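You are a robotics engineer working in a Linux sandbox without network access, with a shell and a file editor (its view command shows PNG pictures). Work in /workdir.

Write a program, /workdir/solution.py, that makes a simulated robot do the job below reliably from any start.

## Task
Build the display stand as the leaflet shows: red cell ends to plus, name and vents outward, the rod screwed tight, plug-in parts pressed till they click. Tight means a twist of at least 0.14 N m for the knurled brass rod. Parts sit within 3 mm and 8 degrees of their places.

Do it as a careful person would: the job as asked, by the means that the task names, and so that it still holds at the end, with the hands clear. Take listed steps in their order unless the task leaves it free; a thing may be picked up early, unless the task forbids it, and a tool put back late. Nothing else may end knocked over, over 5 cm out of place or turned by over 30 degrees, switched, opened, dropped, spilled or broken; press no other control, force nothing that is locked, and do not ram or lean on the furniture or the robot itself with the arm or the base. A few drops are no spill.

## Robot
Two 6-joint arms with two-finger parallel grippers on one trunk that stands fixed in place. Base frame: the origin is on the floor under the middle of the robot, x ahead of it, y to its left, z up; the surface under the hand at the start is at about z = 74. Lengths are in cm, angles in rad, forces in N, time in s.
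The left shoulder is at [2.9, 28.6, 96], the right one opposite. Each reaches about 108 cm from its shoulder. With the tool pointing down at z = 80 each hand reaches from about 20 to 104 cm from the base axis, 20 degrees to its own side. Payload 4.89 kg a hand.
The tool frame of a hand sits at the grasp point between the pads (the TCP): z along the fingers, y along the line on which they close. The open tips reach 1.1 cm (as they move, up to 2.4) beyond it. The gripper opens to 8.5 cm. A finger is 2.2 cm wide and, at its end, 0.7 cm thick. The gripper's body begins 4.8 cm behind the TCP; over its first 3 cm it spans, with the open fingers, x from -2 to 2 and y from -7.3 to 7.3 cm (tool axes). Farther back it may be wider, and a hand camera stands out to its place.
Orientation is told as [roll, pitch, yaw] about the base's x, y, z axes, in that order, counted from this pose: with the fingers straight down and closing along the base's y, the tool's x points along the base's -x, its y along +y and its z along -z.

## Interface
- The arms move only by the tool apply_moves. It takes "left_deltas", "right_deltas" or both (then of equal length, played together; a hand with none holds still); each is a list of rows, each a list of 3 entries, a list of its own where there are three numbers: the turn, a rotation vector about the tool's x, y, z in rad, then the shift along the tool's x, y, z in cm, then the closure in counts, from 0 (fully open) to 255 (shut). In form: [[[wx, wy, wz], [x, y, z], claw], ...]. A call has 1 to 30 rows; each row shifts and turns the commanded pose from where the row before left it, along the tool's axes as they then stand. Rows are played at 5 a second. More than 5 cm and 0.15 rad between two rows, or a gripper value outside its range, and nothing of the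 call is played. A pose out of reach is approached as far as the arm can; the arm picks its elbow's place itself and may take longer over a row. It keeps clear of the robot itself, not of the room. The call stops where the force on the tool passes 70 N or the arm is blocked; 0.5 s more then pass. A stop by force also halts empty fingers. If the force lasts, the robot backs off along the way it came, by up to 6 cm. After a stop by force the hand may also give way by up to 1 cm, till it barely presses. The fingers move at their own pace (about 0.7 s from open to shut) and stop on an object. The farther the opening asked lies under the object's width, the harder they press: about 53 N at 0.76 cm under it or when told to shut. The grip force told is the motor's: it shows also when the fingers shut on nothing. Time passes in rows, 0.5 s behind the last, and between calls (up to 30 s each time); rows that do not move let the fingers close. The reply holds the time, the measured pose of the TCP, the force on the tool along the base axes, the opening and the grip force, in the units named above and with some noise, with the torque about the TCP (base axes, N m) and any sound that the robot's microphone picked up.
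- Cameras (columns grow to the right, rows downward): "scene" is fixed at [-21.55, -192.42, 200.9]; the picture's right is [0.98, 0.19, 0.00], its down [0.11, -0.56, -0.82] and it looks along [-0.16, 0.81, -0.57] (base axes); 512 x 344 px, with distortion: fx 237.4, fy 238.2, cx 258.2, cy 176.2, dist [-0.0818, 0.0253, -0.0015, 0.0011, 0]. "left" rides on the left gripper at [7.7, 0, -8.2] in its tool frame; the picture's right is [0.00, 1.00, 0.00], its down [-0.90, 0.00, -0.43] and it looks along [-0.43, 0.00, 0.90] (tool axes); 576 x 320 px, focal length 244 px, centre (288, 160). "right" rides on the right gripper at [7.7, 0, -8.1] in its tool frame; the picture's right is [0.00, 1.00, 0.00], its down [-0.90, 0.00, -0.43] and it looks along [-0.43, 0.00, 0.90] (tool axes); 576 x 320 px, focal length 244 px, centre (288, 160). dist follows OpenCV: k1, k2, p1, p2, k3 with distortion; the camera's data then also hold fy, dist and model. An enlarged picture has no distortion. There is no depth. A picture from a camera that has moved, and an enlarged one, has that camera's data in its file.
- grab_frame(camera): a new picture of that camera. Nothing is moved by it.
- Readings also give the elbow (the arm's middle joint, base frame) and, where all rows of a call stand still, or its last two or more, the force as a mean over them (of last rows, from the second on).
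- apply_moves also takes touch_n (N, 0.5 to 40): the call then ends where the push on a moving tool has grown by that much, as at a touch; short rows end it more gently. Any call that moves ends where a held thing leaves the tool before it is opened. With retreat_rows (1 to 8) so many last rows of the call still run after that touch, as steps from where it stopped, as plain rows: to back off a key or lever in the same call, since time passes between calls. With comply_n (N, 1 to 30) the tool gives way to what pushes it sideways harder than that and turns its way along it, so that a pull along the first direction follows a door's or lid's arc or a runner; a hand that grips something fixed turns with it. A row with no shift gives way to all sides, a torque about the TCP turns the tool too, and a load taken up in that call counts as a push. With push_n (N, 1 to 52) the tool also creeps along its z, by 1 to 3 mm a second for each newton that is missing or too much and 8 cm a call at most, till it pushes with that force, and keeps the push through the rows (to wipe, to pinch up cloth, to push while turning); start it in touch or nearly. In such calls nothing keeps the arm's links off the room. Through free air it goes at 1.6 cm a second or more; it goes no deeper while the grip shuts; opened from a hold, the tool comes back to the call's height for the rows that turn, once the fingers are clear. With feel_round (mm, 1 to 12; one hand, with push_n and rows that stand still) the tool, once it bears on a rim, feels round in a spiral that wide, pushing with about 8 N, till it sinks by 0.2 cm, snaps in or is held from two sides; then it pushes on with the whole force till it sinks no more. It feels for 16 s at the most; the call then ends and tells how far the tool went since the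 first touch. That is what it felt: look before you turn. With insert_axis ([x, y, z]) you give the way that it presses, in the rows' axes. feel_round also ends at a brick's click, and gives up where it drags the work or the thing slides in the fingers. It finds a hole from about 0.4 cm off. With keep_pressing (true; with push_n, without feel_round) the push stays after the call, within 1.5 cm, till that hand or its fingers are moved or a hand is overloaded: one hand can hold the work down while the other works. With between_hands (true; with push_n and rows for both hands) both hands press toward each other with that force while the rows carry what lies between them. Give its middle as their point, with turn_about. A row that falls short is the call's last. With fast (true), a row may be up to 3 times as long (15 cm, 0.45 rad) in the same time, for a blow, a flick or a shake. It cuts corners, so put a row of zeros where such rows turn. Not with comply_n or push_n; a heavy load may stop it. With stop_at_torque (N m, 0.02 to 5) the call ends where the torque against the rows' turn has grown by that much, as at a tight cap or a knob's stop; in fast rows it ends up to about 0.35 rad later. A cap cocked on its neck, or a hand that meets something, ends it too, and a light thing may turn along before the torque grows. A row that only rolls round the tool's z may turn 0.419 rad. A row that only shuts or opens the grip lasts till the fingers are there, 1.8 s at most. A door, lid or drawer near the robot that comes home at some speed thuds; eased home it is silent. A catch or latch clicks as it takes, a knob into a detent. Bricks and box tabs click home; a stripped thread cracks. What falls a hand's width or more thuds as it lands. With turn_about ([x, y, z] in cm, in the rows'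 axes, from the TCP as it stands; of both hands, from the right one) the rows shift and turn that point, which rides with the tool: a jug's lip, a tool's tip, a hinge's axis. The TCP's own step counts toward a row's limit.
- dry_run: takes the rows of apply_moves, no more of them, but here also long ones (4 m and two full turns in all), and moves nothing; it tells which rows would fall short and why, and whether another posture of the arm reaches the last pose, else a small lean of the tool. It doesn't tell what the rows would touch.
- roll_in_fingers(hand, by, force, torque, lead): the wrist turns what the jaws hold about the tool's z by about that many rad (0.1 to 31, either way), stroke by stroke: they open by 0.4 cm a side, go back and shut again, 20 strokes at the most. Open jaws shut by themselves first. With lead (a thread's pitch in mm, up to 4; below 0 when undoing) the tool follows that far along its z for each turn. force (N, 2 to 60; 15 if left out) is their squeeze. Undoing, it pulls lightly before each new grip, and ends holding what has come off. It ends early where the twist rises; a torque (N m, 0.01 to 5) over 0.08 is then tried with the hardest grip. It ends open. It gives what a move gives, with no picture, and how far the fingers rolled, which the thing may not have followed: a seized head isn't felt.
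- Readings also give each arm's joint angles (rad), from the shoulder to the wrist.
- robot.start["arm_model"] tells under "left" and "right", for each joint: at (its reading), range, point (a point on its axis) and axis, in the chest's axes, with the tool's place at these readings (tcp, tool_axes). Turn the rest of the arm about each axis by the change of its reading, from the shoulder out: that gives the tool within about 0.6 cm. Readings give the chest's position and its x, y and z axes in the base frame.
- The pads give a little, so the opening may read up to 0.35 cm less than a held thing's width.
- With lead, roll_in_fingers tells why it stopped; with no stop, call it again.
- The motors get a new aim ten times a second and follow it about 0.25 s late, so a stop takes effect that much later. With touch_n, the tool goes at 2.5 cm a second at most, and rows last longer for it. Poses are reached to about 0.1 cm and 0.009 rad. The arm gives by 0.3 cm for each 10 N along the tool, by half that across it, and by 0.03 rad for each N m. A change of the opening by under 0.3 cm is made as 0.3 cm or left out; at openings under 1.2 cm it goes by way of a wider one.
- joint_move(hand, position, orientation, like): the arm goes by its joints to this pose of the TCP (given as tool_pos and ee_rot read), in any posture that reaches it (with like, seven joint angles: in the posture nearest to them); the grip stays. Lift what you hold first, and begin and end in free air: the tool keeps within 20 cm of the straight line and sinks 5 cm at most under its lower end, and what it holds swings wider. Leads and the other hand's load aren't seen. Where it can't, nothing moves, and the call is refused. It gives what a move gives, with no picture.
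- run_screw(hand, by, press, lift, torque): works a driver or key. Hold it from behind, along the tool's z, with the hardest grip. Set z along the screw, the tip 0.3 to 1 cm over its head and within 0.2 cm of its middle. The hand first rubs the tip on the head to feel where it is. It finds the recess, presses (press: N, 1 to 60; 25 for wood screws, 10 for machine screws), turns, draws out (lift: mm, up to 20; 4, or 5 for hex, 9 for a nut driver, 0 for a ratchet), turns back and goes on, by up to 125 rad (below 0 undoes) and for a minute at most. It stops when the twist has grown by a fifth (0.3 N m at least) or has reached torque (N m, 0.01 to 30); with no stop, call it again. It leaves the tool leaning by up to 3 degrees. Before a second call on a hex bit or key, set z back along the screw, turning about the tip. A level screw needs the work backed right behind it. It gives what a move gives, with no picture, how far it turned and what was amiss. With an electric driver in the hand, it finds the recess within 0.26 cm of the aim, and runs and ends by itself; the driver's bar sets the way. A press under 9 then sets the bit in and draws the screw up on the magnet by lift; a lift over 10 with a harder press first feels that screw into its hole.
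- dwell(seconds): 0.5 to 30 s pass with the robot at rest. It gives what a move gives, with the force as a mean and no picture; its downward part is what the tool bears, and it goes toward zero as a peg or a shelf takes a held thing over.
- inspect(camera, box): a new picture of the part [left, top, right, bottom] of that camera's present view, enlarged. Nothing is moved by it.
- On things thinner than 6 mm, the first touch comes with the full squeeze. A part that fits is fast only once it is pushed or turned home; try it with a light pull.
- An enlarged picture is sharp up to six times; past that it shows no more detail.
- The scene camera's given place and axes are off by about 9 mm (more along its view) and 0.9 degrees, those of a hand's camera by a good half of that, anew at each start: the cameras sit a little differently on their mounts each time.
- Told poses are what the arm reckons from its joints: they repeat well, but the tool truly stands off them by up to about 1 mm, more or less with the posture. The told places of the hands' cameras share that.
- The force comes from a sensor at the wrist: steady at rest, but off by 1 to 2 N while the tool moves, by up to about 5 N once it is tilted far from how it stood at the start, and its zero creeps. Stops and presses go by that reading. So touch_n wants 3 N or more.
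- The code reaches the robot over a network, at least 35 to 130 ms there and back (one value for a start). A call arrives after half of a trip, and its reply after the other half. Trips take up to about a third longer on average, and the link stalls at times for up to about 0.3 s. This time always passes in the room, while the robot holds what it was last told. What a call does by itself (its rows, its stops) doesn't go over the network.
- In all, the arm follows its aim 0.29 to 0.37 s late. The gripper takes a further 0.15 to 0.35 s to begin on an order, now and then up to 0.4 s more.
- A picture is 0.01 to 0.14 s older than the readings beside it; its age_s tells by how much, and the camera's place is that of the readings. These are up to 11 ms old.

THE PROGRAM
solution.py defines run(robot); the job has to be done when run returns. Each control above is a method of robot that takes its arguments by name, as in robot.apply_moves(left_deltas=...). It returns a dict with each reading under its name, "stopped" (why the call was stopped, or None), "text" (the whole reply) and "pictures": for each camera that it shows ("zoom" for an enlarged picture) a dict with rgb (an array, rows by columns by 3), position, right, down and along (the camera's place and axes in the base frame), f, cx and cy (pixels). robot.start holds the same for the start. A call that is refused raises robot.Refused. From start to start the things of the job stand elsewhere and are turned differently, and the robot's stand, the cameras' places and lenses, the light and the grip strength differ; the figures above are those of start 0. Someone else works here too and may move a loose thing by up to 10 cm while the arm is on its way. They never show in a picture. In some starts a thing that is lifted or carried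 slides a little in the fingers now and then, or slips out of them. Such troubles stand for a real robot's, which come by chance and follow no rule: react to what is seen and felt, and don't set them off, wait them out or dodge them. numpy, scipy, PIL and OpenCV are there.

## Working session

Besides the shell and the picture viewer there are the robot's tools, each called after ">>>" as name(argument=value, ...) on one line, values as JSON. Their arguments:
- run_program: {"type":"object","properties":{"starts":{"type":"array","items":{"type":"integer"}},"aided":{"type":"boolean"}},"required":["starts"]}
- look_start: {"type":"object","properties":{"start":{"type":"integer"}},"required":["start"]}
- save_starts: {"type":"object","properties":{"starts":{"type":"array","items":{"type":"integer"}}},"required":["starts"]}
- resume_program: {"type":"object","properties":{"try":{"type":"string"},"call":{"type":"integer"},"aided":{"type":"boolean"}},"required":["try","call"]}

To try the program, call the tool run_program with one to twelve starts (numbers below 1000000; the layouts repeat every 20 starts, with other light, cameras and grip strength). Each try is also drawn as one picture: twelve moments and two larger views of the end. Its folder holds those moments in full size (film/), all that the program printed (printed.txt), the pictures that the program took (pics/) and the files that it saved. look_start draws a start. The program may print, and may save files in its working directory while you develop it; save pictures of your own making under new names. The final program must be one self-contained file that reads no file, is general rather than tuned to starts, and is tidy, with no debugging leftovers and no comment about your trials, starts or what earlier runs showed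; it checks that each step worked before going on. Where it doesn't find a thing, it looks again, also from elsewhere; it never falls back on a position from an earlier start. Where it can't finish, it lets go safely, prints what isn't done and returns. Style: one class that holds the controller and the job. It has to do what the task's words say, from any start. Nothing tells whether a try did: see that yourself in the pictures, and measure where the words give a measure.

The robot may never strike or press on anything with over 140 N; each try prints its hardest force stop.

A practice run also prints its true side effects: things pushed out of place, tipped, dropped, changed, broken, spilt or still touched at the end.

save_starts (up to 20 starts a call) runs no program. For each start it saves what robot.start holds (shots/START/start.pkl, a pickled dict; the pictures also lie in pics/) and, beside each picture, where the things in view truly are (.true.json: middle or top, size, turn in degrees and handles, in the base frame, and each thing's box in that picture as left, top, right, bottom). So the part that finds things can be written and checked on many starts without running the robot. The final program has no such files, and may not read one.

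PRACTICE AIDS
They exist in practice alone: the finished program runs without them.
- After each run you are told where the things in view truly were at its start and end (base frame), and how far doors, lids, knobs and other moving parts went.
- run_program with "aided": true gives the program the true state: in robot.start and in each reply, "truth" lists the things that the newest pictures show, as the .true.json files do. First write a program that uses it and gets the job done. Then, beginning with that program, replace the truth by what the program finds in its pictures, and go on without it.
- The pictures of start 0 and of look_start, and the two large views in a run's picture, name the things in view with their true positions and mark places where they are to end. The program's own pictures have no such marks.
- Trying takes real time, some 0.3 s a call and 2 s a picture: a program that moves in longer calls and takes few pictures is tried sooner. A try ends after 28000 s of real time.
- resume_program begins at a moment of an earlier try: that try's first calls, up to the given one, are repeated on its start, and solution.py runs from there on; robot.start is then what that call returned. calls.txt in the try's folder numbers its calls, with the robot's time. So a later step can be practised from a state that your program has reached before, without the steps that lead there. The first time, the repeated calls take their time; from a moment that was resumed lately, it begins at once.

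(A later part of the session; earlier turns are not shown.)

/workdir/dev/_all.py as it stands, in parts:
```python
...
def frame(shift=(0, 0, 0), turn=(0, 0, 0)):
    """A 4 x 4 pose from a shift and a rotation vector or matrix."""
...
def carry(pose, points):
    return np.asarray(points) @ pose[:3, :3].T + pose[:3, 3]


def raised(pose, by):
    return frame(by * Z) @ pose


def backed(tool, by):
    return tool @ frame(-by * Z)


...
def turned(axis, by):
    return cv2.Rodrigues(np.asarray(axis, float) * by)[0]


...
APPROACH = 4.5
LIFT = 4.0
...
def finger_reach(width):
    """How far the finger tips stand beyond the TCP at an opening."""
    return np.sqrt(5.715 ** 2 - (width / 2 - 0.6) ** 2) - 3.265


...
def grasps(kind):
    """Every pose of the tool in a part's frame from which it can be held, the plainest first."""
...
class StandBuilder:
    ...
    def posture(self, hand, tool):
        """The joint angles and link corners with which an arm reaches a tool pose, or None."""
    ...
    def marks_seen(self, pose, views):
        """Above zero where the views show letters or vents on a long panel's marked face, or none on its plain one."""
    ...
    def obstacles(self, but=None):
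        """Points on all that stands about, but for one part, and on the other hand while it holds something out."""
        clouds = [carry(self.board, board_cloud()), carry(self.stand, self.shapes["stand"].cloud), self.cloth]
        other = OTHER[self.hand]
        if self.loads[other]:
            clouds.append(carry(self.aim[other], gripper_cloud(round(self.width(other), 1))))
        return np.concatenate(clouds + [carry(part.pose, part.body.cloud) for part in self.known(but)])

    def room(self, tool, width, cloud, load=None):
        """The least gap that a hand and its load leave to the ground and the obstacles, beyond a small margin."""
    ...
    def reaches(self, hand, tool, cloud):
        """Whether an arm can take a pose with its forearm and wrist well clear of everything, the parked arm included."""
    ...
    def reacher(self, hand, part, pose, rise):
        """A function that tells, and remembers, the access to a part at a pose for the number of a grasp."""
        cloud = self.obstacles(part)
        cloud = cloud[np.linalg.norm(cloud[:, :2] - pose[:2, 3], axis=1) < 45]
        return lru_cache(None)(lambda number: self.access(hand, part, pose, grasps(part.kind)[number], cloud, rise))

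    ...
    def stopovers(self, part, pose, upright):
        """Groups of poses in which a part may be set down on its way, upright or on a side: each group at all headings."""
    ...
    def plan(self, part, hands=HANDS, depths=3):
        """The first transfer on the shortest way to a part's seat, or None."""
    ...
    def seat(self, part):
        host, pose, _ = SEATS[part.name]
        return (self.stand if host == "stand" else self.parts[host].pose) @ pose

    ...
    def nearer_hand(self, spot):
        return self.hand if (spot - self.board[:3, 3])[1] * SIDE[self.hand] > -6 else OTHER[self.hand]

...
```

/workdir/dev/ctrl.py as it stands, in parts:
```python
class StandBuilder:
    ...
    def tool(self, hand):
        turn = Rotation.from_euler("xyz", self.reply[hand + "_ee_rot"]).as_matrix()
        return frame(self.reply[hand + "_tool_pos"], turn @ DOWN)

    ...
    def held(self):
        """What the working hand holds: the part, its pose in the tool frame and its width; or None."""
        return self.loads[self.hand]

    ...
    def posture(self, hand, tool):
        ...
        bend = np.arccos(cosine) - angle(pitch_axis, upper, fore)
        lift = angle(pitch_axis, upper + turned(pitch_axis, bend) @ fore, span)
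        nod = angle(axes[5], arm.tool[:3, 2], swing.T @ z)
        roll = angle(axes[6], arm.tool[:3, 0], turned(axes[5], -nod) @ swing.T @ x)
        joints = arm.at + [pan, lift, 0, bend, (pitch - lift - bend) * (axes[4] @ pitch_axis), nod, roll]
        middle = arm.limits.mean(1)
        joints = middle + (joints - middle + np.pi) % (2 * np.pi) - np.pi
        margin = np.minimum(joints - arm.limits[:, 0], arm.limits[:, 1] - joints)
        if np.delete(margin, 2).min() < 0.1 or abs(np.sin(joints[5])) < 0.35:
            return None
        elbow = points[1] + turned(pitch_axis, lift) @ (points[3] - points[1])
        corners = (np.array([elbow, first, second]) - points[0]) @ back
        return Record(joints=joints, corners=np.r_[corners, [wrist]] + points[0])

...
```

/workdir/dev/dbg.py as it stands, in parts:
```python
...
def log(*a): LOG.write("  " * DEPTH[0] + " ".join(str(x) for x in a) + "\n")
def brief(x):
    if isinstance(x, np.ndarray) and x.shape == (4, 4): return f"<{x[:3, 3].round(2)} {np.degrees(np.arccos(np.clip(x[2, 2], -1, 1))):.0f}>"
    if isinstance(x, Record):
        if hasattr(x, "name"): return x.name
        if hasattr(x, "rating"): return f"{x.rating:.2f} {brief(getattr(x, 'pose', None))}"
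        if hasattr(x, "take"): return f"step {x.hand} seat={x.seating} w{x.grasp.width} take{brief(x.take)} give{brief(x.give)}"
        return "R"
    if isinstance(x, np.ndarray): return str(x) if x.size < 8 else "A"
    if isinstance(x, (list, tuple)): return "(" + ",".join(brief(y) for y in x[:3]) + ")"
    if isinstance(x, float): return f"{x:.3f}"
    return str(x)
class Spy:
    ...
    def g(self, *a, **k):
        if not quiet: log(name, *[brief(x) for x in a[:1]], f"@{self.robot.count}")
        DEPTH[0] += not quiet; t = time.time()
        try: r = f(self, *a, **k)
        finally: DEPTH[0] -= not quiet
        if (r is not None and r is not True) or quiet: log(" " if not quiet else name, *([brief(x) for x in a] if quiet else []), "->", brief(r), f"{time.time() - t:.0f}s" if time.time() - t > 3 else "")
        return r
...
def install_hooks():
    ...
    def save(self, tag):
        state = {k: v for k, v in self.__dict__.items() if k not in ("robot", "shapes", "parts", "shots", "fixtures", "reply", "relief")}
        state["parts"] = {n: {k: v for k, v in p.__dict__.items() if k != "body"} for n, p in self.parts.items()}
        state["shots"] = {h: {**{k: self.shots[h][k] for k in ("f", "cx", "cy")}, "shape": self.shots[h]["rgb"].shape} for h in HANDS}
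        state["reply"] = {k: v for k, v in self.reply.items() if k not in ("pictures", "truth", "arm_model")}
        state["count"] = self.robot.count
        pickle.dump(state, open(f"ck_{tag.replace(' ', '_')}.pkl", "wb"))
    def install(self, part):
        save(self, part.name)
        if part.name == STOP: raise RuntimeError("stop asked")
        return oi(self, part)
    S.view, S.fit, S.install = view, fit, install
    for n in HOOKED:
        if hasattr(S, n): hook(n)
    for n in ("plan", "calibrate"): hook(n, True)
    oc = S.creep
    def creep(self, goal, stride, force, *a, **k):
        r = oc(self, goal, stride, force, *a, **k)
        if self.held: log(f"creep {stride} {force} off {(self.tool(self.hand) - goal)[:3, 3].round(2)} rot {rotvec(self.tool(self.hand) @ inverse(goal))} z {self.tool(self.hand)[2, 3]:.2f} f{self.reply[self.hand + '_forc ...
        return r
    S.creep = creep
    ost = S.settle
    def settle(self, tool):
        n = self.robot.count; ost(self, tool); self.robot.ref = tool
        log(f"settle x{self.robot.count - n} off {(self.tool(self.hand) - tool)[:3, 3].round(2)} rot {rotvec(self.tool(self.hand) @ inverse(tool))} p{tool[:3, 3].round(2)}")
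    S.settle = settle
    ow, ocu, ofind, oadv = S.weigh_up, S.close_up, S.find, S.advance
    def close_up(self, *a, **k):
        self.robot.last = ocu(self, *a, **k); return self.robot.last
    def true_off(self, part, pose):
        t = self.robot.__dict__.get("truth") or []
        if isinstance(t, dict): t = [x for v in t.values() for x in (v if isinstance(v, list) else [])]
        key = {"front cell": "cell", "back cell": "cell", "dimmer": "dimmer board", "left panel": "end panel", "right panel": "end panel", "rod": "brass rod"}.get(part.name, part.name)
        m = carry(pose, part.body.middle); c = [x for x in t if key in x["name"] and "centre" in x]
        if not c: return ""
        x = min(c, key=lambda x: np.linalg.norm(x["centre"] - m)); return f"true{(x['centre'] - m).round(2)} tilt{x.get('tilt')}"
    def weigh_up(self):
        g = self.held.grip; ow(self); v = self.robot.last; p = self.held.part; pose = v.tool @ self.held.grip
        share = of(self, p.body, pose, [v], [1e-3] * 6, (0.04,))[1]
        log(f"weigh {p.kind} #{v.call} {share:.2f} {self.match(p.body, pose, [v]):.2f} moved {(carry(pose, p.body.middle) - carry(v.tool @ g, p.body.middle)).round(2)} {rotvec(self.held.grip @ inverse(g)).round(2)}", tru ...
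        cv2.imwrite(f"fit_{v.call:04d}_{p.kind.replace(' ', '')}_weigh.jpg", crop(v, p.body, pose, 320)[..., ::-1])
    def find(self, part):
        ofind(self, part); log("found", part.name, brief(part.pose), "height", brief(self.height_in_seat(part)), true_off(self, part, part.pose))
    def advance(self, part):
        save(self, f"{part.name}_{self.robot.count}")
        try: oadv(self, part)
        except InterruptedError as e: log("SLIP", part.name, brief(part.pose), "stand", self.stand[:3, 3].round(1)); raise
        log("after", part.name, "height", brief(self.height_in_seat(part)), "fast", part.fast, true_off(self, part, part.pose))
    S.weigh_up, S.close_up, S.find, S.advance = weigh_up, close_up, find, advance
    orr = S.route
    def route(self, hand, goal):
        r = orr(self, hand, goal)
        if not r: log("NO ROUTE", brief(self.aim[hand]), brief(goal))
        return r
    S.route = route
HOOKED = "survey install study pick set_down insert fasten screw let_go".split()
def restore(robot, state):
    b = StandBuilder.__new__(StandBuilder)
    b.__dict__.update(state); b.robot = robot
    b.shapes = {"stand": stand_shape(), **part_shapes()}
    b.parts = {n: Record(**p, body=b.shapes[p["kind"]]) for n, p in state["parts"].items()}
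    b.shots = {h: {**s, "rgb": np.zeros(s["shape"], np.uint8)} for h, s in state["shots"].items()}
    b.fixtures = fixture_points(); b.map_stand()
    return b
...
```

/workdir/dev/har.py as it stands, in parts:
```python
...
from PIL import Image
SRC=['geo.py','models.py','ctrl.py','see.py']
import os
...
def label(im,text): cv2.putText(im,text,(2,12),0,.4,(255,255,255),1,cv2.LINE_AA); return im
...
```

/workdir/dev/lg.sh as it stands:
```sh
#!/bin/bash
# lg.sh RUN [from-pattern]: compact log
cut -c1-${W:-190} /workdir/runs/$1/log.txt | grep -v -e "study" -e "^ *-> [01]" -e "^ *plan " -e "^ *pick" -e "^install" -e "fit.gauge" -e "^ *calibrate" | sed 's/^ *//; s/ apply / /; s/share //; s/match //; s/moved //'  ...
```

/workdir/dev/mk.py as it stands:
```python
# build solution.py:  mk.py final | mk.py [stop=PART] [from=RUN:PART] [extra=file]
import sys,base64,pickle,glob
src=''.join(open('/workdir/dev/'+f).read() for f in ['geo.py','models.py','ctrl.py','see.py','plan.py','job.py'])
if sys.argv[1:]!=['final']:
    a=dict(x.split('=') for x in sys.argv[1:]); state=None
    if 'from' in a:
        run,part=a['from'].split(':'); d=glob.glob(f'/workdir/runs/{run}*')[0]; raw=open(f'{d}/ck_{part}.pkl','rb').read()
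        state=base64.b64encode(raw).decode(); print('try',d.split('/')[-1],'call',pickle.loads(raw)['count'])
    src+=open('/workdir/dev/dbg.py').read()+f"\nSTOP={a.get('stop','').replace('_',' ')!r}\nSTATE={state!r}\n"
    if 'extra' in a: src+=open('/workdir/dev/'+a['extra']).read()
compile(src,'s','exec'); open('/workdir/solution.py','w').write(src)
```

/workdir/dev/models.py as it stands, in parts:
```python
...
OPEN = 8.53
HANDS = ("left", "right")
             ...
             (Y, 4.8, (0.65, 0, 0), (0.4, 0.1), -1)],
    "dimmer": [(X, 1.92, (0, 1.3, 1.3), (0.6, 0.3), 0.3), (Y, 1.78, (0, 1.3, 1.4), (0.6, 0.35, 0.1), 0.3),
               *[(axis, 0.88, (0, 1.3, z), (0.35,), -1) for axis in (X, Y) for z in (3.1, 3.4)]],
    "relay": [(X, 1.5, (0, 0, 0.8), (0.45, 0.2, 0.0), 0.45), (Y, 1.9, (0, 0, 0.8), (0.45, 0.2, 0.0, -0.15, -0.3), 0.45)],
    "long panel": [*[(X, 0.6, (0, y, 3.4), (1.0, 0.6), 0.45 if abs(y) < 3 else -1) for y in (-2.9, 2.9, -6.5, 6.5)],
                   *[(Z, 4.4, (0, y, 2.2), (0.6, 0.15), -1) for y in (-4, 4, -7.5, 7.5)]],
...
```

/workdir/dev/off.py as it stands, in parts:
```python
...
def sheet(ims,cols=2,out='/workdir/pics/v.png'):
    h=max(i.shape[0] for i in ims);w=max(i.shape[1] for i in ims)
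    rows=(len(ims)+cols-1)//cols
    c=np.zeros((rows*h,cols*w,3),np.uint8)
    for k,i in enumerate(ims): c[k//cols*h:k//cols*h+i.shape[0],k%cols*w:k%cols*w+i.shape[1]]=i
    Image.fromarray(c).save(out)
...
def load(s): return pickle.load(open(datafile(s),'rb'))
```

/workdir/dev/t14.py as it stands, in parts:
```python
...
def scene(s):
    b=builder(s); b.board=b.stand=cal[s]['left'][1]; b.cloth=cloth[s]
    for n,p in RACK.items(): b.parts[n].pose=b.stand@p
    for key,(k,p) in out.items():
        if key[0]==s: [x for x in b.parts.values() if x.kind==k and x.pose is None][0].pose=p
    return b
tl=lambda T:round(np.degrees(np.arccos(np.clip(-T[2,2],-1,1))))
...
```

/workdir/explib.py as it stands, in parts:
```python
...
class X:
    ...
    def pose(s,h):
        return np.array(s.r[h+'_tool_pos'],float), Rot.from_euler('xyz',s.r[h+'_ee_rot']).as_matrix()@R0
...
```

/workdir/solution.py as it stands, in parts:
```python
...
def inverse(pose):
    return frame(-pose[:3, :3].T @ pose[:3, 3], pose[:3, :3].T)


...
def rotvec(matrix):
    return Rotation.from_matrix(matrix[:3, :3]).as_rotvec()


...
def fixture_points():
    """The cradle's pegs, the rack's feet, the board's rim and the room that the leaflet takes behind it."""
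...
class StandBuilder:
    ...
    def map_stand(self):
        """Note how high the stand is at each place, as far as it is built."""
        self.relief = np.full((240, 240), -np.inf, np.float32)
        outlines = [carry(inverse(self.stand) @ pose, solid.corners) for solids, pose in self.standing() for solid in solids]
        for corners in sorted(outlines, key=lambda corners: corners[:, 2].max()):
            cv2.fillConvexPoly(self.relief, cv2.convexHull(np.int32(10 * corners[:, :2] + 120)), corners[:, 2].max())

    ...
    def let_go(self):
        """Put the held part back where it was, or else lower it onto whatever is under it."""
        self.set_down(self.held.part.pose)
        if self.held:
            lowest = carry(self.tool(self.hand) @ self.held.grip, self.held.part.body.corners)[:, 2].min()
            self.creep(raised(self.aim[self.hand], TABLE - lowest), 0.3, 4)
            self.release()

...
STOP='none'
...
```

```bash
cd /workdir/dev; export OMP_NUM_THREADS=1 OPENBLAS_NUM_THREADS=1; cat > t18.py <<'EOF'
from t14 import *
for s in (7,13,0):
    b=scene(s); p=b.parts['dimmer']
    for n in ('weight','front cell','back cell'): q=b.parts[n]; q.pose=b.seat(q); q.seated=True
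    cloud=b.obstacles(p); whole=np.r_[cloud,carry(p.pose,p.body.cloud)]
    print(s)
    for axis,w,pt,bite in [(Y,.88,(0,1.3,3.1),.35),(Y,.88,(0,1.3,3.4),.35),(Y,.88,(0,1.3,3.4),.2),(Y,1.78,(0,1.3,1.4),.35),(Y,1.78,(0,1.3,1.4),.1),(Y,1.78,(0.3,1.3,1.5),.1)]:
        out=[]
        for lean in (-40,-50,-60,-70,-80,-90):
          best=None
          for side in (1,-1):
            al=turned(axis,np.radians(-lean))@-Z; T=p.pose@frame(pt+(bite-finger_reach(w))*al,np.c_[np.cross(side*axis,al),side*axis,al])
            r=(b.room(T,w+.8,cloud[:0]),b.room(T,w+.8,cloud),b.room(T,w+.8,whole),b.reaches('left',T,cloud),b.reaches('left',backed(T,APPROACH),cloud))
            out.append(f"{lean}:{tl(T)} {r[0]:.2f} {r[1]:.2f} {r[2]:.2f} {int(r[3])}{int(r[4])}") if side>0 else out.append(f"{int(r[3])}{int(r[4])}|")
        print('  ',w,pt,bite,*out)
EOF
python3 t18.py
```

```text
7
   0.88 (0, 1.3, 3.1) 0.35 -40:74 -6.55 -6.55 -6.55 00 00| -50:64 -4.32 -4.32 -4.32 00 00| -60:55 -1.97 -1.97 -1.97 00 00| -70:45 -0.38 -0.38 -0.38 00 00| -80:36 -0.27 -0.27 -0.27 00 00| -90:28 -0.13 -0.13 -0.13 00 00|
   0.88 (0, 1.3, 3.4) 0.35 -40:74 -6.66 -6.66 -6.66 00 00| -50:64 -4.43 -4.43 -4.43 00 00| -60:55 -2.08 -2.08 -2.08 00 00| -70:45 -0.49 -0.49 -0.49 00 00| -80:36 -0.38 -0.38 -0.38 00 00| -90:28 -0.25 -0.25 -0.25 00 00|
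   0.88 (0, 1.3, 3.4) 0.2 -40:74 -6.62 -6.62 -6.62 00 00| -50:64 -4.37 -4.37 -4.37 00 00| -60:55 -1.99 -1.99 -1.99 00 00| -70:45 -0.38 -0.38 -0.38 00 00| -80:36 -0.26 -0.26 -0.26 00 00| -90:28 -0.11 -0.11 -0.11 00 00|
   1.78 (0, 1.3, 1.4) 0.35 -40:74 -5.92 -5.92 -5.92 00 00| -50:64 -3.69 -3.69 -3.69 00 00| -60:55 -1.33 -1.33 -1.33 00 00| -70:45 0.15 0.15 -0.16 00 00| -80:36 0.26 0.26 -0.15 00 00| -90:28 0.40 0.40 -0.18 00 00|
   1.78 (0, 1.3, 1.4) 0.1 -40:74 -5.84 -5.84 -5.84 00 00| -50:64 -3.58 -3.58 -3.58 00 00| -60:55 -1.19 -1.19 -1.19 00 00| -70:45 0.33 0.33 -0.04 00 00| -80:36 0.47 0.47 -0.15 00 00| -90:28 0.62 0.62 -0.18 00 00|
   1.78 (0.3, 1.3, 1.5) 0.1 -40:74 -5.62 -5.62 -5.62 00 00| -50:64 -3.35 -3.35 -3.35 00 00| -60:55 -0.96 -0.96 -0.96 00 00| -70:45 0.55 0.55 -0.04 00 00| -80:36 0.69 0.69 -0.05 00 00| -90:28 0.85 0.85 -0.08 00 00|
13
   0.88 (0, 1.3, 3.1) 0.35 -40:72 -6.23 -6.23 -6.23 00 00| -50:62 -3.94 -3.94 -3.94 00 00| -60:53 -1.53 -1.53 -1.53 00 00| -70:43 -0.24 -0.24 -0.24 00 00| -80:34 -0.13 -0.13 -0.13 00 00| -90:25 0.01 0.01 -0.12 00 00|
   0.88 (0, 1.3, 3.4) 0.35 -40:72 -6.34 -6.34 -6.34 00 00| -50:62 -4.05 -4.05 -4.05 00 00| -60:53 -1.64 -1.64 -1.64 00 00| -70:43 -0.35 -0.35 -0.35 00 00| -80:34 -0.24 -0.24 -0.24 00 00| -90:25 -0.10 -0.10 -0.10 00 00|
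   0.88 (0, 1.3, 3.4) 0.2 -40:72 -6.29 -6.29 -6.29 00 00| -50:62 -3.98 -3.98 -3.98 00 00| -60:53 -1.55 -1.55 -1.55 00 00| -70:43 -0.24 -0.24 -0.24 00 00| -80:34 -0.11 -0.11 -0.11 00 00| -90:25 0.04 0.04 0.04 00 00|
   1.78 (0, 1.3, 1.4) 0.35 -40:72 -5.61 -5.61 -5.61 00 00| -50:62 -3.33 -3.33 -3.33 00 00| -60:53 -0.92 -0.92 -0.92 00 00| -70:43 0.30 0.30 -0.16 00 00| -80:34 0.41 0.41 -0.15 00 00| -90:25 0.56 0.56 -0.18 10 10|
   1.78 (0, 1.3, 1.4) 0.1 -40:72 -5.54 -5.54 -5.54 00 00| -50:62 -3.21 -3.21 -3.21 00 00| -60:53 -0.77 -0.77 -0.77 00 00| -70:43 0.48 0.48 -0.04 00 00| -80:34 0.62 0.62 -0.15 00 00| -90:25 0.78 0.78 -0.18 10 10|
   1.78 (0.3, 1.3, 1.5) 0.1 -40:72 -5.30 -5.30 -5.30 00 00| -50:62 -2.98 -2.98 -2.98 00 00| -60:53 -0.53 -0.53 -0.53 00 00| -70:43 0.71 0.71 -0.04 00 00| -80:34 0.86 0.86 -0.05 00 00| -90:25 1.02 1.02 -0.08 10 10|
0
   0.88 (0, 1.3, 3.1) 0.35 -40:78 -7.03 -7.03 -7.03 00 00| -50:68 -4.81 -4.81 -4.81 00 00| -60:58 -2.41 -2.41 -2.41 00 00| -70:48 0.09 0.09 -0.12 11 11| -80:38 0.34 0.34 -0.12 11 11| -90:28 0.47 0.47 -0.12 11 11|
   0.88 (0, 1.3, 3.4) 0.35 -40:78 -7.17 -7.17 -7.17 00 00| -50:68 -4.95 -4.95 -4.95 00 00| -60:58 -2.55 -2.55 -2.55 00 00| -70:48 -0.05 -0.05 -0.05 11 11| -80:38 0.20 0.20 0.10 11 11| -90:28 0.33 0.33 0.16 11 11|
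   0.88 (0, 1.3, 3.4) 0.2 -40:78 -7.14 -7.14 -7.14 00 00| -50:68 -4.89 -4.89 -4.89 00 00| -60:58 -2.47 -2.47 -2.47 00 00| -70:48 0.05 0.05 0.05 11 11| -80:38 0.32 0.32 0.13 11 11| -90:28 0.46 0.46 0.16 11 11|
   1.78 (0, 1.3, 1.4) 0.35 -40:78 -6.24 -6.24 -6.24 00 00| -50:68 -4.01 -4.01 -4.01 00 00| -60:58 -1.61 -1.61 -1.61 01 01| -70:48 0.89 0.89 -0.16 11 11| -80:38 1.16 1.05 -0.15 11 11| -90:28 1.29 1.05 -0.18 11 11|
   1.78 (0, 1.3, 1.4) 0.1 -40:78 -6.18 -6.18 -6.18 00 00| -50:68 -3.92 -3.92 -3.92 00 00| -60:58 -1.48 -1.48 -1.48 01 01| -70:48 1.05 1.05 -0.04 11 11| -80:38 1.36 1.21 -0.15 11 11| -90:28 1.50 1.23 -0.18 11 11|
   1.78 (0.3, 1.3, 1.5) 0.1 -40:78 -5.97 -5.97 -5.97 00 00| -50:68 -3.70 -3.70 -3.70 00 00| -60:58 -1.26 -1.26 -1.26 01 01| -70:48 1.27 1.27 -0.04 11 11| -80:38 1.50 1.50 -0.05 11 11| -90:28 1.50 1.50 -0.08 11 11|
```

```bash
cd /workdir/dev; export OMP_NUM_THREADS=1 OPENBLAS_NUM_THREADS=1; cat > t18.py <<'EOF'
from t14 import *
for s in (7,13,18,8):
    b=scene(s); p=b.parts['dimmer']
    for n in ('weight','front cell','back cell'): q=b.parts[n]; q.pose=b.seat(q); q.seated=True
    cloud=b.obstacles(p); whole=np.r_[cloud,carry(p.pose,p.body.cloud)]
    print(s,carry(p.pose,p.body.middle).round(1),b.arms['left'].limits.round(2).tolist() if s==7 else '')
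    for axis,w,pt,bite in [(turned(Z,0.3)@Y,.88,(0,1.3,3.3),.3),(turned(Z,-0.3)@Y,.88,(0,1.3,3.3),.3),(Y,1.78,(0,1.3,1.6),.3)]:
        out=[]
        for lean in (-70,-80,-90,-100,-110,-120):
            side=1
            al=turned(axis,np.radians(-lean))@-Z; T=p.pose@frame(pt+(bite-finger_reach(w))*al,np.c_[np.cross(side*axis,al),side*axis,al])
            po=b.posture('left',T)
            r=(b.room(T,w+.8,cloud),b.room(T,w+.8,whole),b.reaches('left',T,cloud),bool(po))
            out.append(f"{lean}:{tl(T)} {r[0]:.2f} {r[1]:.2f} {int(r[2])}{int(r[3])} {po.joints[[1,3,4]].round(1) if po else ''}|")
        print('  ',w,*out)
EOF
python3 t18.py
```

```text
7 [40.6 40.4 75.6] [[-2.97, 2.97], [-1.66, 1.95], [0.0, 0.0], [0.03, 2.86], [-1.15, 4.76], [-2.97, 2.97], [-3.05, 3.05]]
   0.88 -70:54 -0.89 -0.89 00 | -80:47 -0.62 -0.62 00 | -90:41 -0.50 -0.50 00 | -100:36 -0.37 -0.37 00 | -110:33 -0.22 -0.22 00 | -120:32 -0.18 -0.18 11 [0.2 2.7 2.5]|
   0.88 -70:42 -0.03 -0.03 00 | -80:32 0.09 0.04 00 | -90:22 0.24 0.07 00 | -100:12 0.41 -0.08 11 [0.2 2.7 3.2]| -110:2 0.59 -0.49 11 [0.2 2.6 2.8]| -120:8 0.48 -0.90 11 [0.2 2.5 2.6]|
   1.78 -70:45 0.11 0.03 00 | -80:36 0.23 -0.02 00 | -90:28 0.37 0.02 00 | -100:21 0.53 -0.13 00 | -110:17 0.71 -0.32 11 [0.1 2.7 2.9]| -120:18 0.63 -0.63 11 [0.1 2.6 2.6]|
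13 [45.1 36.5 75.5] 
   0.88 -70:51 -0.60 -0.60 00 | -80:43 -0.50 -0.50 00 | -90:37 -0.38 -0.38 00 | -100:32 -0.23 -0.23 00 | -110:29 -0.07 -0.07 11 [0.3 2.7 2.9]| -120:29 -0.10 -0.10 11 [0.3 2.5 2.6]|
   0.88 -70:41 -0.06 -0.06 11 [0.7 2.7 4. ]| -80:31 0.07 0.04 11 [0.5 2.7 3.6]| -90:22 0.22 0.07 11 [0.4 2.6 3.3]| -100:12 0.38 -0.08 11 [0.3 2.6 3. ]| -110:4 0.57 -0.49 11 [0.3 2.5 2.7]| -120:9 0.43 -0.90 11 [0.3 2.4 2.5]|
   1.78 -70:43 0.26 0.03 00 | -80:34 0.38 -0.02 00 | -90:25 0.53 0.02 11 [0.4 2.8 3.6]| -100:17 0.70 -0.13 11 [0.3 2.7 3.2]| -110:13 0.88 -0.32 11 [0.2 2.6 2.8]| -120:15 0.76 -0.63 11 [0.2 2.4 2.6]|
18 [39.8 32.6 75.5] 
   0.88 -70:49 -0.61 -0.61 11 [1.  2.7 4.4]| -80:41 -0.51 -0.51 00 | -90:34 -0.38 -0.38 00 | -100:29 -0.23 -0.23 00 | -110:26 -0.06 -0.06 00 | -120:26 -0.12 -0.12 00 |
   0.88 -70:41 -0.19 -0.19 11 [0.4 2.5 2.8]| -80:32 -0.07 -0.07 11 [0.4 2.5 2.8]| -90:22 0.08 0.07 11 [0.3 2.5 2.8]| -100:13 0.25 -0.08 11 [0.2 2.5 2.7]| -110:6 0.44 -0.49 11 [0.2 2.5 2.6]| -120:11 0.29 -0.90 11 [0.2 2.5 2.5]|
   1.78 -70:42 0.28 0.03 11 [0.6 2.7 3.6]| -80:33 0.41 -0.02 11 [0.5 2.7 3.5]| -90:23 0.56 0.02 11 [0.3 2.8 3.4]| -100:15 0.73 -0.13 11 [0.2 2.8 3.2]| -110:10 0.91 -0.32 11 [0.1 2.7 3. ]| -120:13 0.77 -0.63 11 [0.1 2.7 2.8]|
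8 [55.7 32.1 75.5] 
   0.88 -70:50 -0.60 -0.60 11 [0.8 2.4 3.9]| -80:43 -0.49 -0.49 11 [0.7 2.5 3.8]| -90:36 -0.37 -0.37 11 [0.6 2.5 3.8]| -100:31 -0.22 -0.22 11 [0.6 2.5 3.6]| -110:28 -0.06 -0.06 11 [0.5 2.5 3.4]| -120:28 -0.09 -0.09 11 [0.5 2.5 3.2]|
   0.88 -70:42 -0.09 -0.09 11 [0.6 2.1 2.6]| -80:32 0.03 0.03 11 [0.5 2.1 2.6]| -90:22 0.18 0.07 11 [0.5 2.1 2.6]| -100:12 0.35 -0.08 11 [0.5 2.1 2.6]| -110:5 0.53 -0.49 11 [0.4 2.1 2.5]| -120:10 0.40 -0.90 11 [0.4 2.1 2.4]|
   1.78 -70:43 0.29 0.03 11 [0.6 2.3 3.3]| -80:34 0.41 -0.02 11 [0.6 2.3 3.2]| -90:25 0.56 0.02 11 [0.5 2.3 3.1]| -100:16 0.72 -0.13 11 [0.4 2.3 3. ]| -110:12 0.91 -0.32 11 [0.4 2.3 2.9]| -120:14 0.79 -0.63 11 [0.4 2.3 2.8]|
```

```bash
cd /workdir/dev; export OMP_NUM_THREADS=1 OPENBLAS_NUM_THREADS=1; python3 - <<'EOF'
def sub(f, a, b, n=1):
    s=open(f).read(); assert s.count(a)==n, (f,a,s.count(a)); open(f,'w').write(s.replace(a,b))
m='models.py'
sub(m,'''(Y, 1.78, (0, 1.3, 1.4), (0.6, 0.35, 0.1), 0.3),
               *[(axis, 0.88, (0, 1.3, z), (0.35,), -1) for axis in (X, Y) for z in (3.1, 3.4)]],''','''(Y, 1.78, (0, 1.3, 1.65), (0.8, 0.55, 0.3), 0.3),
               *[(turned(Z, by) @ Y, 0.88, (0, 1.3, z), (0.33,), -1) for by in (0, -0.28, 0.28, np.pi / 2) for z in (3.35, 3.9)]],''')
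sub(m,'0.45 if abs(y) < 3 else -1) for y in (-2.9, 2.9, -6.5, 6.5)]','0.45 if abs(y) < 4 else -1) for y in (-3.3, 3.3, -6.8, 6.8)]')
EOF
cat > t19.py <<'EOF'
from t14 import *
for s in map(int,sys.argv[1:]):
    b=scene(s); p=b.parts['dimmer']
    for n in ('weight','front cell','back cell'): q=b.parts[n]; q.pose=b.seat(q); q.seated=True
    t=time.time(); txt=''
    for k in range(4):
        b.hand=b.nearer_hand(p.pose[:3,3]); st=b.plan(p)
        if not st: txt+=' NONE'; break
        txt+=f" {st.hand[0]}{tl(st.take)}>{tl(st.give)} w{st.width} c{st.cost:.1f} |"; p.pose=st.goal
        if st.purpose=='seat': break
    print(s,txt,round(time.time()-t),flush=True)
EOF
(python3 t19.py 0 1 2 3 4 5 6 7 8 9 > a.out 2>&1 &) ; python3 t19.py 10 11 12 13 14 15 16 17 18 19 > b.out 2>&1; sleep 15; cat a.out b.out
```

```text
0  l8>2 w0.88 c0.8 | l48>60 w1.78 c2.3 | l0>0 w1.92 c0.2 | 9
1  l63>45 w1.78 c2.1 | l0>0 w1.92 c0.3 | 4
2  l1>2 w0.88 c0.9 | l43>65 w1.78 c2.4 | l0>0 w1.92 c0.2 | 13
3  l2>2 w0.88 c0.9 | l48>60 w1.78 c2.3 | l0>0 w1.92 c0.2 | 6
4  l43>50 w0.88 c1.7 | l0>0 w1.92 c0.3 | 3
5  l63>45 w1.78 c2.1 | l0>0 w1.92 c0.3 | 3
6  l63>45 w1.78 c2.1 | l0>0 w1.92 c0.3 | 3
7  NONE 2
8  l48>65 w1.78 c2.6 | l0>0 w1.92 c0.2 | 2
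9  l59>40 w1.78 c1.8 | l0>0 w1.92 c0.3 | 3
10  l44>65 w1.78 c2.4 | l0>0 w1.92 c0.2 | 2
11  l2>2 w0.88 c0.9 | l43>65 w1.78 c2.4 | l0>0 w1.92 c0.2 | 12
12  l48>60 w1.78 c2.3 | l0>0 w1.92 c0.2 | 3
13  l13>2 w0.88 c1.1 | l48>60 w1.78 c2.3 | l0>0 w1.92 c0.2 | 6
14  l17>2 w0.88 c0.9 | l43>65 w1.78 c2.4 | l0>0 w1.92 c0.2 | 13
15  l43>65 w1.78 c2.4 | l0>0 w1.92 c0.2 | 2
16  l63>45 w1.78 c2.1 | l0>1 w1.92 c0.3 | 3
17  l64>45 w1.78 c2.1 | l0>0 w1.92 c0.3 | 3
18  l62>50 w1.78 c2.4 | l0>0 w1.92 c0.3 | 3
19  l63>45 w1.78 c2.1 | l10>10 w1.92 c0.4 | 3
```

```bash
cd /workdir/dev; export OMP_NUM_THREADS=1 OPENBLAS_NUM_THREADS=1; cat > t18.py <<'EOF'
from t14 import *
for s in (7,):
    b=scene(s); p=b.parts['dimmer']
    for n in ('weight','front cell','back cell'): q=b.parts[n]; q.pose=b.seat(q); q.seated=True
    cloud=b.obstacles(p); whole=np.r_[cloud,carry(p.pose,p.body.cloud)]
    for axis,w,pt,bite in [(turned(Z,-0.28)@Y,.88,(0,1.3,3.35),.33),(turned(Z,-0.28)@Y,.88,(0,1.3,3.6),.33),(turned(Z,-0.28)@Y,.88,(0,1.3,3.9),.33),(turned(Z,-0.28)@Y,.88,(0,1.3,4.1),.33)]:
        out=[]
        for lean in (-90,-100,-110,-120):
            side=1
            al=turned(axis,np.radians(-lean))@-Z; T=p.pose@frame(pt+(bite-finger_reach(w))*al,np.c_[np.cross(side*axis,al),side*axis,al])
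            po=b.posture('left',T)
            r=(b.room(T,w+.8,cloud),b.room(T,w+.8,whole),b.reaches('left',T,cloud),bool(po))
            out.append(f"{lean}:{tl(T)} {r[0]:.2f} {r[1]:.2f} {int(r[2])}{int(r[3])} {po.joints[[1,3,4]].round(2) if po else ''}|")
        print('  ',pt,*out)
EOF
python3 t18.py
```

```text
   (0, 1.3, 3.35) -90:22 0.16 0.12 00 | -100:12 0.33 -0.03 11 [0.23 2.75 3.19]| -110:3 0.51 -0.43 11 [0.16 2.65 2.85]| -120:8 0.40 -0.92 11 [0.16 2.54 2.58]|
   (0, 1.3, 3.6) -90:22 0.07 0.07 00 | -100:12 0.24 0.15 11 [0.23 2.76 3.2 ]| -110:3 0.42 -0.24 11 [0.16 2.66 2.86]| -120:8 0.31 -0.89 11 [0.16 2.55 2.58]|
   (0, 1.3, 3.9) -90:22 -0.04 -0.04 00 | -100:12 0.13 0.13 00 | -110:3 0.31 0.04 11 [0.16 2.67 2.87]| -120:8 0.20 -0.71 11 [0.16 2.56 2.59]|
   (0, 1.3, 4.1) -90:22 -0.12 -0.12 00 | -100:12 0.05 0.05 00 | -110:3 0.23 0.23 11 [0.16 2.67 2.87]| -120:8 0.12 -0.54 11 [0.16 2.56 2.6 ]|
```

```bash
cd /workdir/dev; export OMP_NUM_THREADS=1 OPENBLAS_NUM_THREADS=1; sed -i 's/for z in (3.35, 3.9)\]\]/for z in (3.4, 3.8, 4.2)]]/' models.py; sed -i 's/np.delete(margin, 2).min() < 0.1 /np.delete(margin, 2).min() < 0.06 /' ctrl.py; (python3 t19.py 0 7 13 > a.out 2>&1 &) ; python3 t19.py 18 14 4 > b.out 2>&1; sleep 12; cat a.out b.out
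python3 - <<'EOF'
def sub(f, a, b, n=1):
    s=open(f).read(); assert s.count(a)==n, (f,a,s.count(a)); open(f,'w').write(s.replace(a,b))
def between(f,a,b,new):
    s=open(f).read(); i=s.index(a); j=s.index(b,i) if b else len(s); open(f,'w').write(s[:i]+new+s[j:])
d='dbg.py'
sub(d,'''f"step {x.hand} seat={x.seating} w{x.grasp.width} take{brief(x.take)} give{brief(x.give)}"''','''f"step {x.hand} {x.purpose} w{x.width} take{brief(x.take)} give{brief(x.give)}"''')
sub(d,'("robot", "shapes", "parts", "shots", "fixtures", "reply", "relief")','("robot", "shapes", "parts", "shots", "reply", "heights", "loads")')
sub(d,'''        save(self, part.name)
        if part.name == STOP: raise RuntimeError("stop asked")
        return oi(self, part)
''','''        if part.seated or part.name in self.__dict__.setdefault("skipped", []): return
        if part.name == STOP: raise RuntimeError("stop asked")
        if not FAULT: return oi(self, part)
        try: oi(self, part)
        except RuntimeError as e:
            log("FAILED", part.name, e); print("FAILED", part.name, e); self.skipped.append(part.name)
            if part.name in ("dimmer", "lid", "rod", "flange"): raise
            if self.held: self.let_go()
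''')
sub(d,'''    S.view, S.fit, S.install = view, fit, install
''','''    S.view, S.fit, S.install = view, fit, install
    osv = S.survey
    S.survey = lambda self: None if self.boards else osv(self)
    op, ol = S.play, S.lift
    def lift(self, part):
        rng = self.__dict__.setdefault("dice", np.random.default_rng(int(1000 * self.arms["left"].tool[:3, 3].sum()) + SEED))
        done = self.__dict__.setdefault("dropped", [])
        odds = FAULT.get(part.kind, FAULT.get("all", 0)) * (part.name not in done)
        self.fuse = int(rng.integers(3, 34)) if rng.random() < odds else None
        ol(self, part)
    def play(self, hand, poses, **o):
        fuse = self.__dict__.get("fuse")
        if fuse is None or not self.held or o: return op(self, hand, poses, **o)
        if fuse >= len(poses):
            self.fuse -= len(poses); return op(self, hand, poses, **o)
        self.fuse = None; held = self.held; self.dropped.append(held.part.name)
        path = [self.aim[hand]] + poses[max(0, fuse - 24) * 0:fuse + 3]
        if len(path) > 28: op(self, hand, path[1:-25]); path = [self.aim[hand]] + path[-25:]
        steps = [inverse(a) @ b for a, b in zip(path, path[1:])]
        wide = int(max(0, 255 * (1 - (held.width + 0.7) / OPEN)))
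        rows = [[rotvec(s).tolist(), s[:3, 3].tolist(), wide if i >= len(steps) - 3 else self.claw[hand]] for i, s in enumerate(steps)]
        self.reply = self.robot.apply_moves(**{hand + "_deltas": rows + [[[0, 0, 0], [0, 0, 0], wide]] * 2}); self.aim[hand] = path[-1]
        log("INJECTED", held.part.name, "at", carry(inverse(self.stand) @ self.aim[hand] @ held.grip, held.part.body.middle).round(1))
        return op(self, hand, [self.aim[hand]])
    S.play, S.lift = play, lift
    oid, osp = S.identify, S.spot
    def dump(self, tag, part, views, args, r):
        if self.__dict__.get("lost") != part.name: return
        save(self, "tmp"); st = pickle.load(open("ck_tmp.pkl", "rb"))
        vs = [dict(hand=v.hand, told=v.told, told_focal=v.told_focal, width=v.width, centre=v.centre, tool=v.tool, pose=v.pose, focal=v.focal, grain=v.grain, level=v.level,
                   png=cv2.imencode(".png", np.uint8(np.clip(v.image + .5, 0, 255)))[1], cast=self.cast[v.hand].copy()) for v in views]
        pickle.dump(dict(state=st, part=part.name, views=vs, args=args, result=r, truth=self.robot.__dict__.get("truth")), open(f"case_{self.robot.count:04d}_{tag}_{part.kind.replace(' ', '')}.pkl", "wb"))
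    def identify(self, part, views, *a):
        r = oid(self, part, views, *a); dump(self, "id", part, views, a, r)
        if part.kind == "long panel": log("marks", round(self.marks_seen(r.pose, views), 2), "y", r.pose[:3, 1].round(2))
        return r
    def spot(self, part, views):
        r = osp(self, part, views); dump(self, "spot", part, views, (), r[:5]); return r
    S.identify, S.spot = identify, spot
''')
sub(d,'''except InterruptedError as e: log("SLIP", part.name, brief(part.pose), "stand", self.stand[:3, 3].round(1)); raise''','''except InterruptedError as e: self.lost = part.name; log("SLIP", part.name, carry(inverse(self.stand) @ part.pose, part.body.middle).round(1)); raise''')
sub(d,'HOOKED = "survey install study pick set_down insert fasten screw let_go".split()','HOOKED = "survey install study grip set_down insert fasten screw let_go hand_over find_stand drag".split()')
sub(d,'b.fixtures = fixture_points(); b.map_stand()','b.loads = {h: None for h in HANDS}; b.heights = None')
sub('mk.py','''STATE={state!r}\\n"''','''STATE={state!r}\\nFAULT={ {k.split(':')[0].replace('_',' '):float(k.split(':')[1]) for k in a.get('fault','').split(',') if k}!r}\\nSEED={a.get('seed',0)}\\n"''')
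sub('lg.sh','-e "^ *pick"','-e "^ *grip"')
EOF
python3 mk.py stop=none; python3 -m pyflakes ../solution.py 2>/dev/null | head
```

```text
0  l8>2 w0.88 c0.8 | l48>60 w1.78 c2.3 | l0>0 w1.92 c0.2 | 10
7  NONE 2
13  l13>2 w0.88 c1.1 | l48>60 w1.78 c2.3 | l0>0 w1.92 c0.2 | 7
18  l62>50 w1.78 c2.4 | l0>0 w1.92 c0.3 | 3
14  l33>60 w0.88 c1.9 | l0>0 w1.92 c0.2 | 3
4  l43>50 w0.88 c1.7 | l0>0 w1.92 c0.3 | 4
```

```bash
cd /workdir/dev; export OMP_NUM_THREADS=1 OPENBLAS_NUM_THREADS=1; cat > t18.py <<'EOF'
from t14 import *
for s in (7,):
    b=scene(s); p=b.parts['dimmer']
    for n in ('weight','front cell','back cell'): q=b.parts[n]; q.pose=b.seat(q); q.seated=True
    cloud=b.obstacles(p); whole=np.r_[cloud,carry(p.pose,p.body.cloud)]
    for z in (3.8,4.2):
      for lean in (-100,-110,-120):
        for side in (1,-1):
            axis=turned(Z,-0.28)@Y; w=.88
            al=turned(axis,np.radians(-lean))@-Z; T=p.pose@frame(np.array((0,1.3,z))+(.33-finger_reach(w))*al,np.c_[np.cross(side*axis,al),side*axis,al])
            print(z,lean,side,[round(b.room(backed(T,k),w+.8,whole),2) for k in (0,1.5,3,4.5)],round(b.room(T,w,cloud),2),[int(b.reaches('left',t,cloud)) for t in (T,backed(T,APPROACH),raised(T,LIFT))],[int(bool(b.posture('left',t))) for t in (T,backed(T,APPROACH),raised(T,LIFT))])
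    src=b.reacher('left',p,p.pose,LIFT); print([(i,tl(src(i).tool)) for i in range(len(grasps('dimmer'))) if src(i)])
    print([carry(inverse(b.board),q[:3,3]).round(0) for g in b.stopovers(p,p.pose,False) for q in g[:1]])
EOF
python3 t18.py
```

```text
3.8 -100 1 [np.float64(0.16), np.float64(0.34), np.float64(1.05), 1.5] 0.17 [1, 1, 1] [1, 1, 1]
3.8 -100 -1 [np.float64(0.16), np.float64(0.34), np.float64(1.05), 1.5] 0.17 [1, 1, 1] [1, 1, 1]
3.8 -110 1 [np.float64(-0.06), np.float64(0.16), np.float64(0.72), np.float64(1.27)] 0.35 [1, 1, 1] [1, 1, 1]
3.8 -110 -1 [np.float64(-0.06), np.float64(0.16), np.float64(0.72), np.float64(1.27)] 0.35 [1, 1, 1] [1, 1, 1]
3.8 -120 1 [np.float64(-0.77), np.float64(-0.04), np.float64(0.41), np.float64(0.64)] 0.24 [1, 1, 1] [1, 1, 1]
3.8 -120 -1 [np.float64(-0.77), np.float64(-0.04), np.float64(0.41), np.float64(0.64)] 0.24 [1, 1, 1] [1, 1, 1]
4.2 -100 1 [np.float64(0.01), np.float64(0.49), np.float64(1.07), 1.5] 0.02 [1, 1, 1] [1, 1, 1]
4.2 -100 -1 [np.float64(0.01), np.float64(0.49), np.float64(1.07), 1.5] 0.02 [1, 1, 1] [1, 1, 1]
4.2 -110 1 [np.float64(0.2), np.float64(0.38), np.float64(0.76), 1.5] 0.21 [1, 1, 1] [1, 1, 1]
4.2 -110 -1 [np.float64(0.2), np.float64(0.38), np.float64(0.76), 1.5] 0.21 [1, 1, 1] [1, 1, 1]
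4.2 -120 1 [np.float64(-0.45), np.float64(0.07), np.float64(0.51), np.float64(0.94)] 0.09 [1, 1, 1] [1, 1, 1]
4.2 -120 -1 [np.float64(-0.45), np.float64(0.07), np.float64(0.51), np.float64(0.94)] 0.09 [1, 1, 1] [1, 1, 1]
[(1258, 12), (1259, 12), (1338, 12), (1339, 12), (1374, 3), (1375, 3), (1426, 12), (1427, 12)]
[array([17.,  6.,  2.]), array([-1., 32.,  2.]), array([-5., 16.,  2.]), array([17., -4.,  2.]), array([-16.,  -5.,   2.]), array([-16., -27.,   2.]), array([-16., -37.,   2.]), array([14.,  3.,  3.])]
```

```bash
cd /workdir/dev; python3 - <<'EOF'
from t14 import *
ims=[]
for s in (7,18,9,19):
    b=scene(s); sh=b.robot.start['pictures']['scene']; im=cv2.resize(sh['rgb'],None,fx=3,fy=3,interpolation=cv2.INTER_CUBIC)
    R=np.array([sh['right'],sh['down'],sh['along']]); K=np.array([[sh['f'],0,sh['cx']],[0,sh.get('fy',sh['f']),sh['cy']],[0,0,1]])
    def pr(P): return cv2.projectPoints((np.array(P,float)-sh['position'])@R.T,np.zeros(3),np.zeros(3),K,np.array(sh.get('dist',[0]*5),float))[0][:,0]*3
    for x,c in ((20,(255,0,0)),(30,(0,255,0)),(40,(0,255,255))):
        cv2.polylines(im,[np.int32(pr([(x,y,74) for y in range(-50,51,10)]))],False,c,1)
    m=pr([(50,0,74)])[0].astype(int); ims.append(label(np.ascontiguousarray(im[max(0,m[1]-170):m[1]+170,max(0,m[0]-250):m[0]+250]),str(s)))
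sheet(ims,2)
EOF
```

```text
(no output)
```

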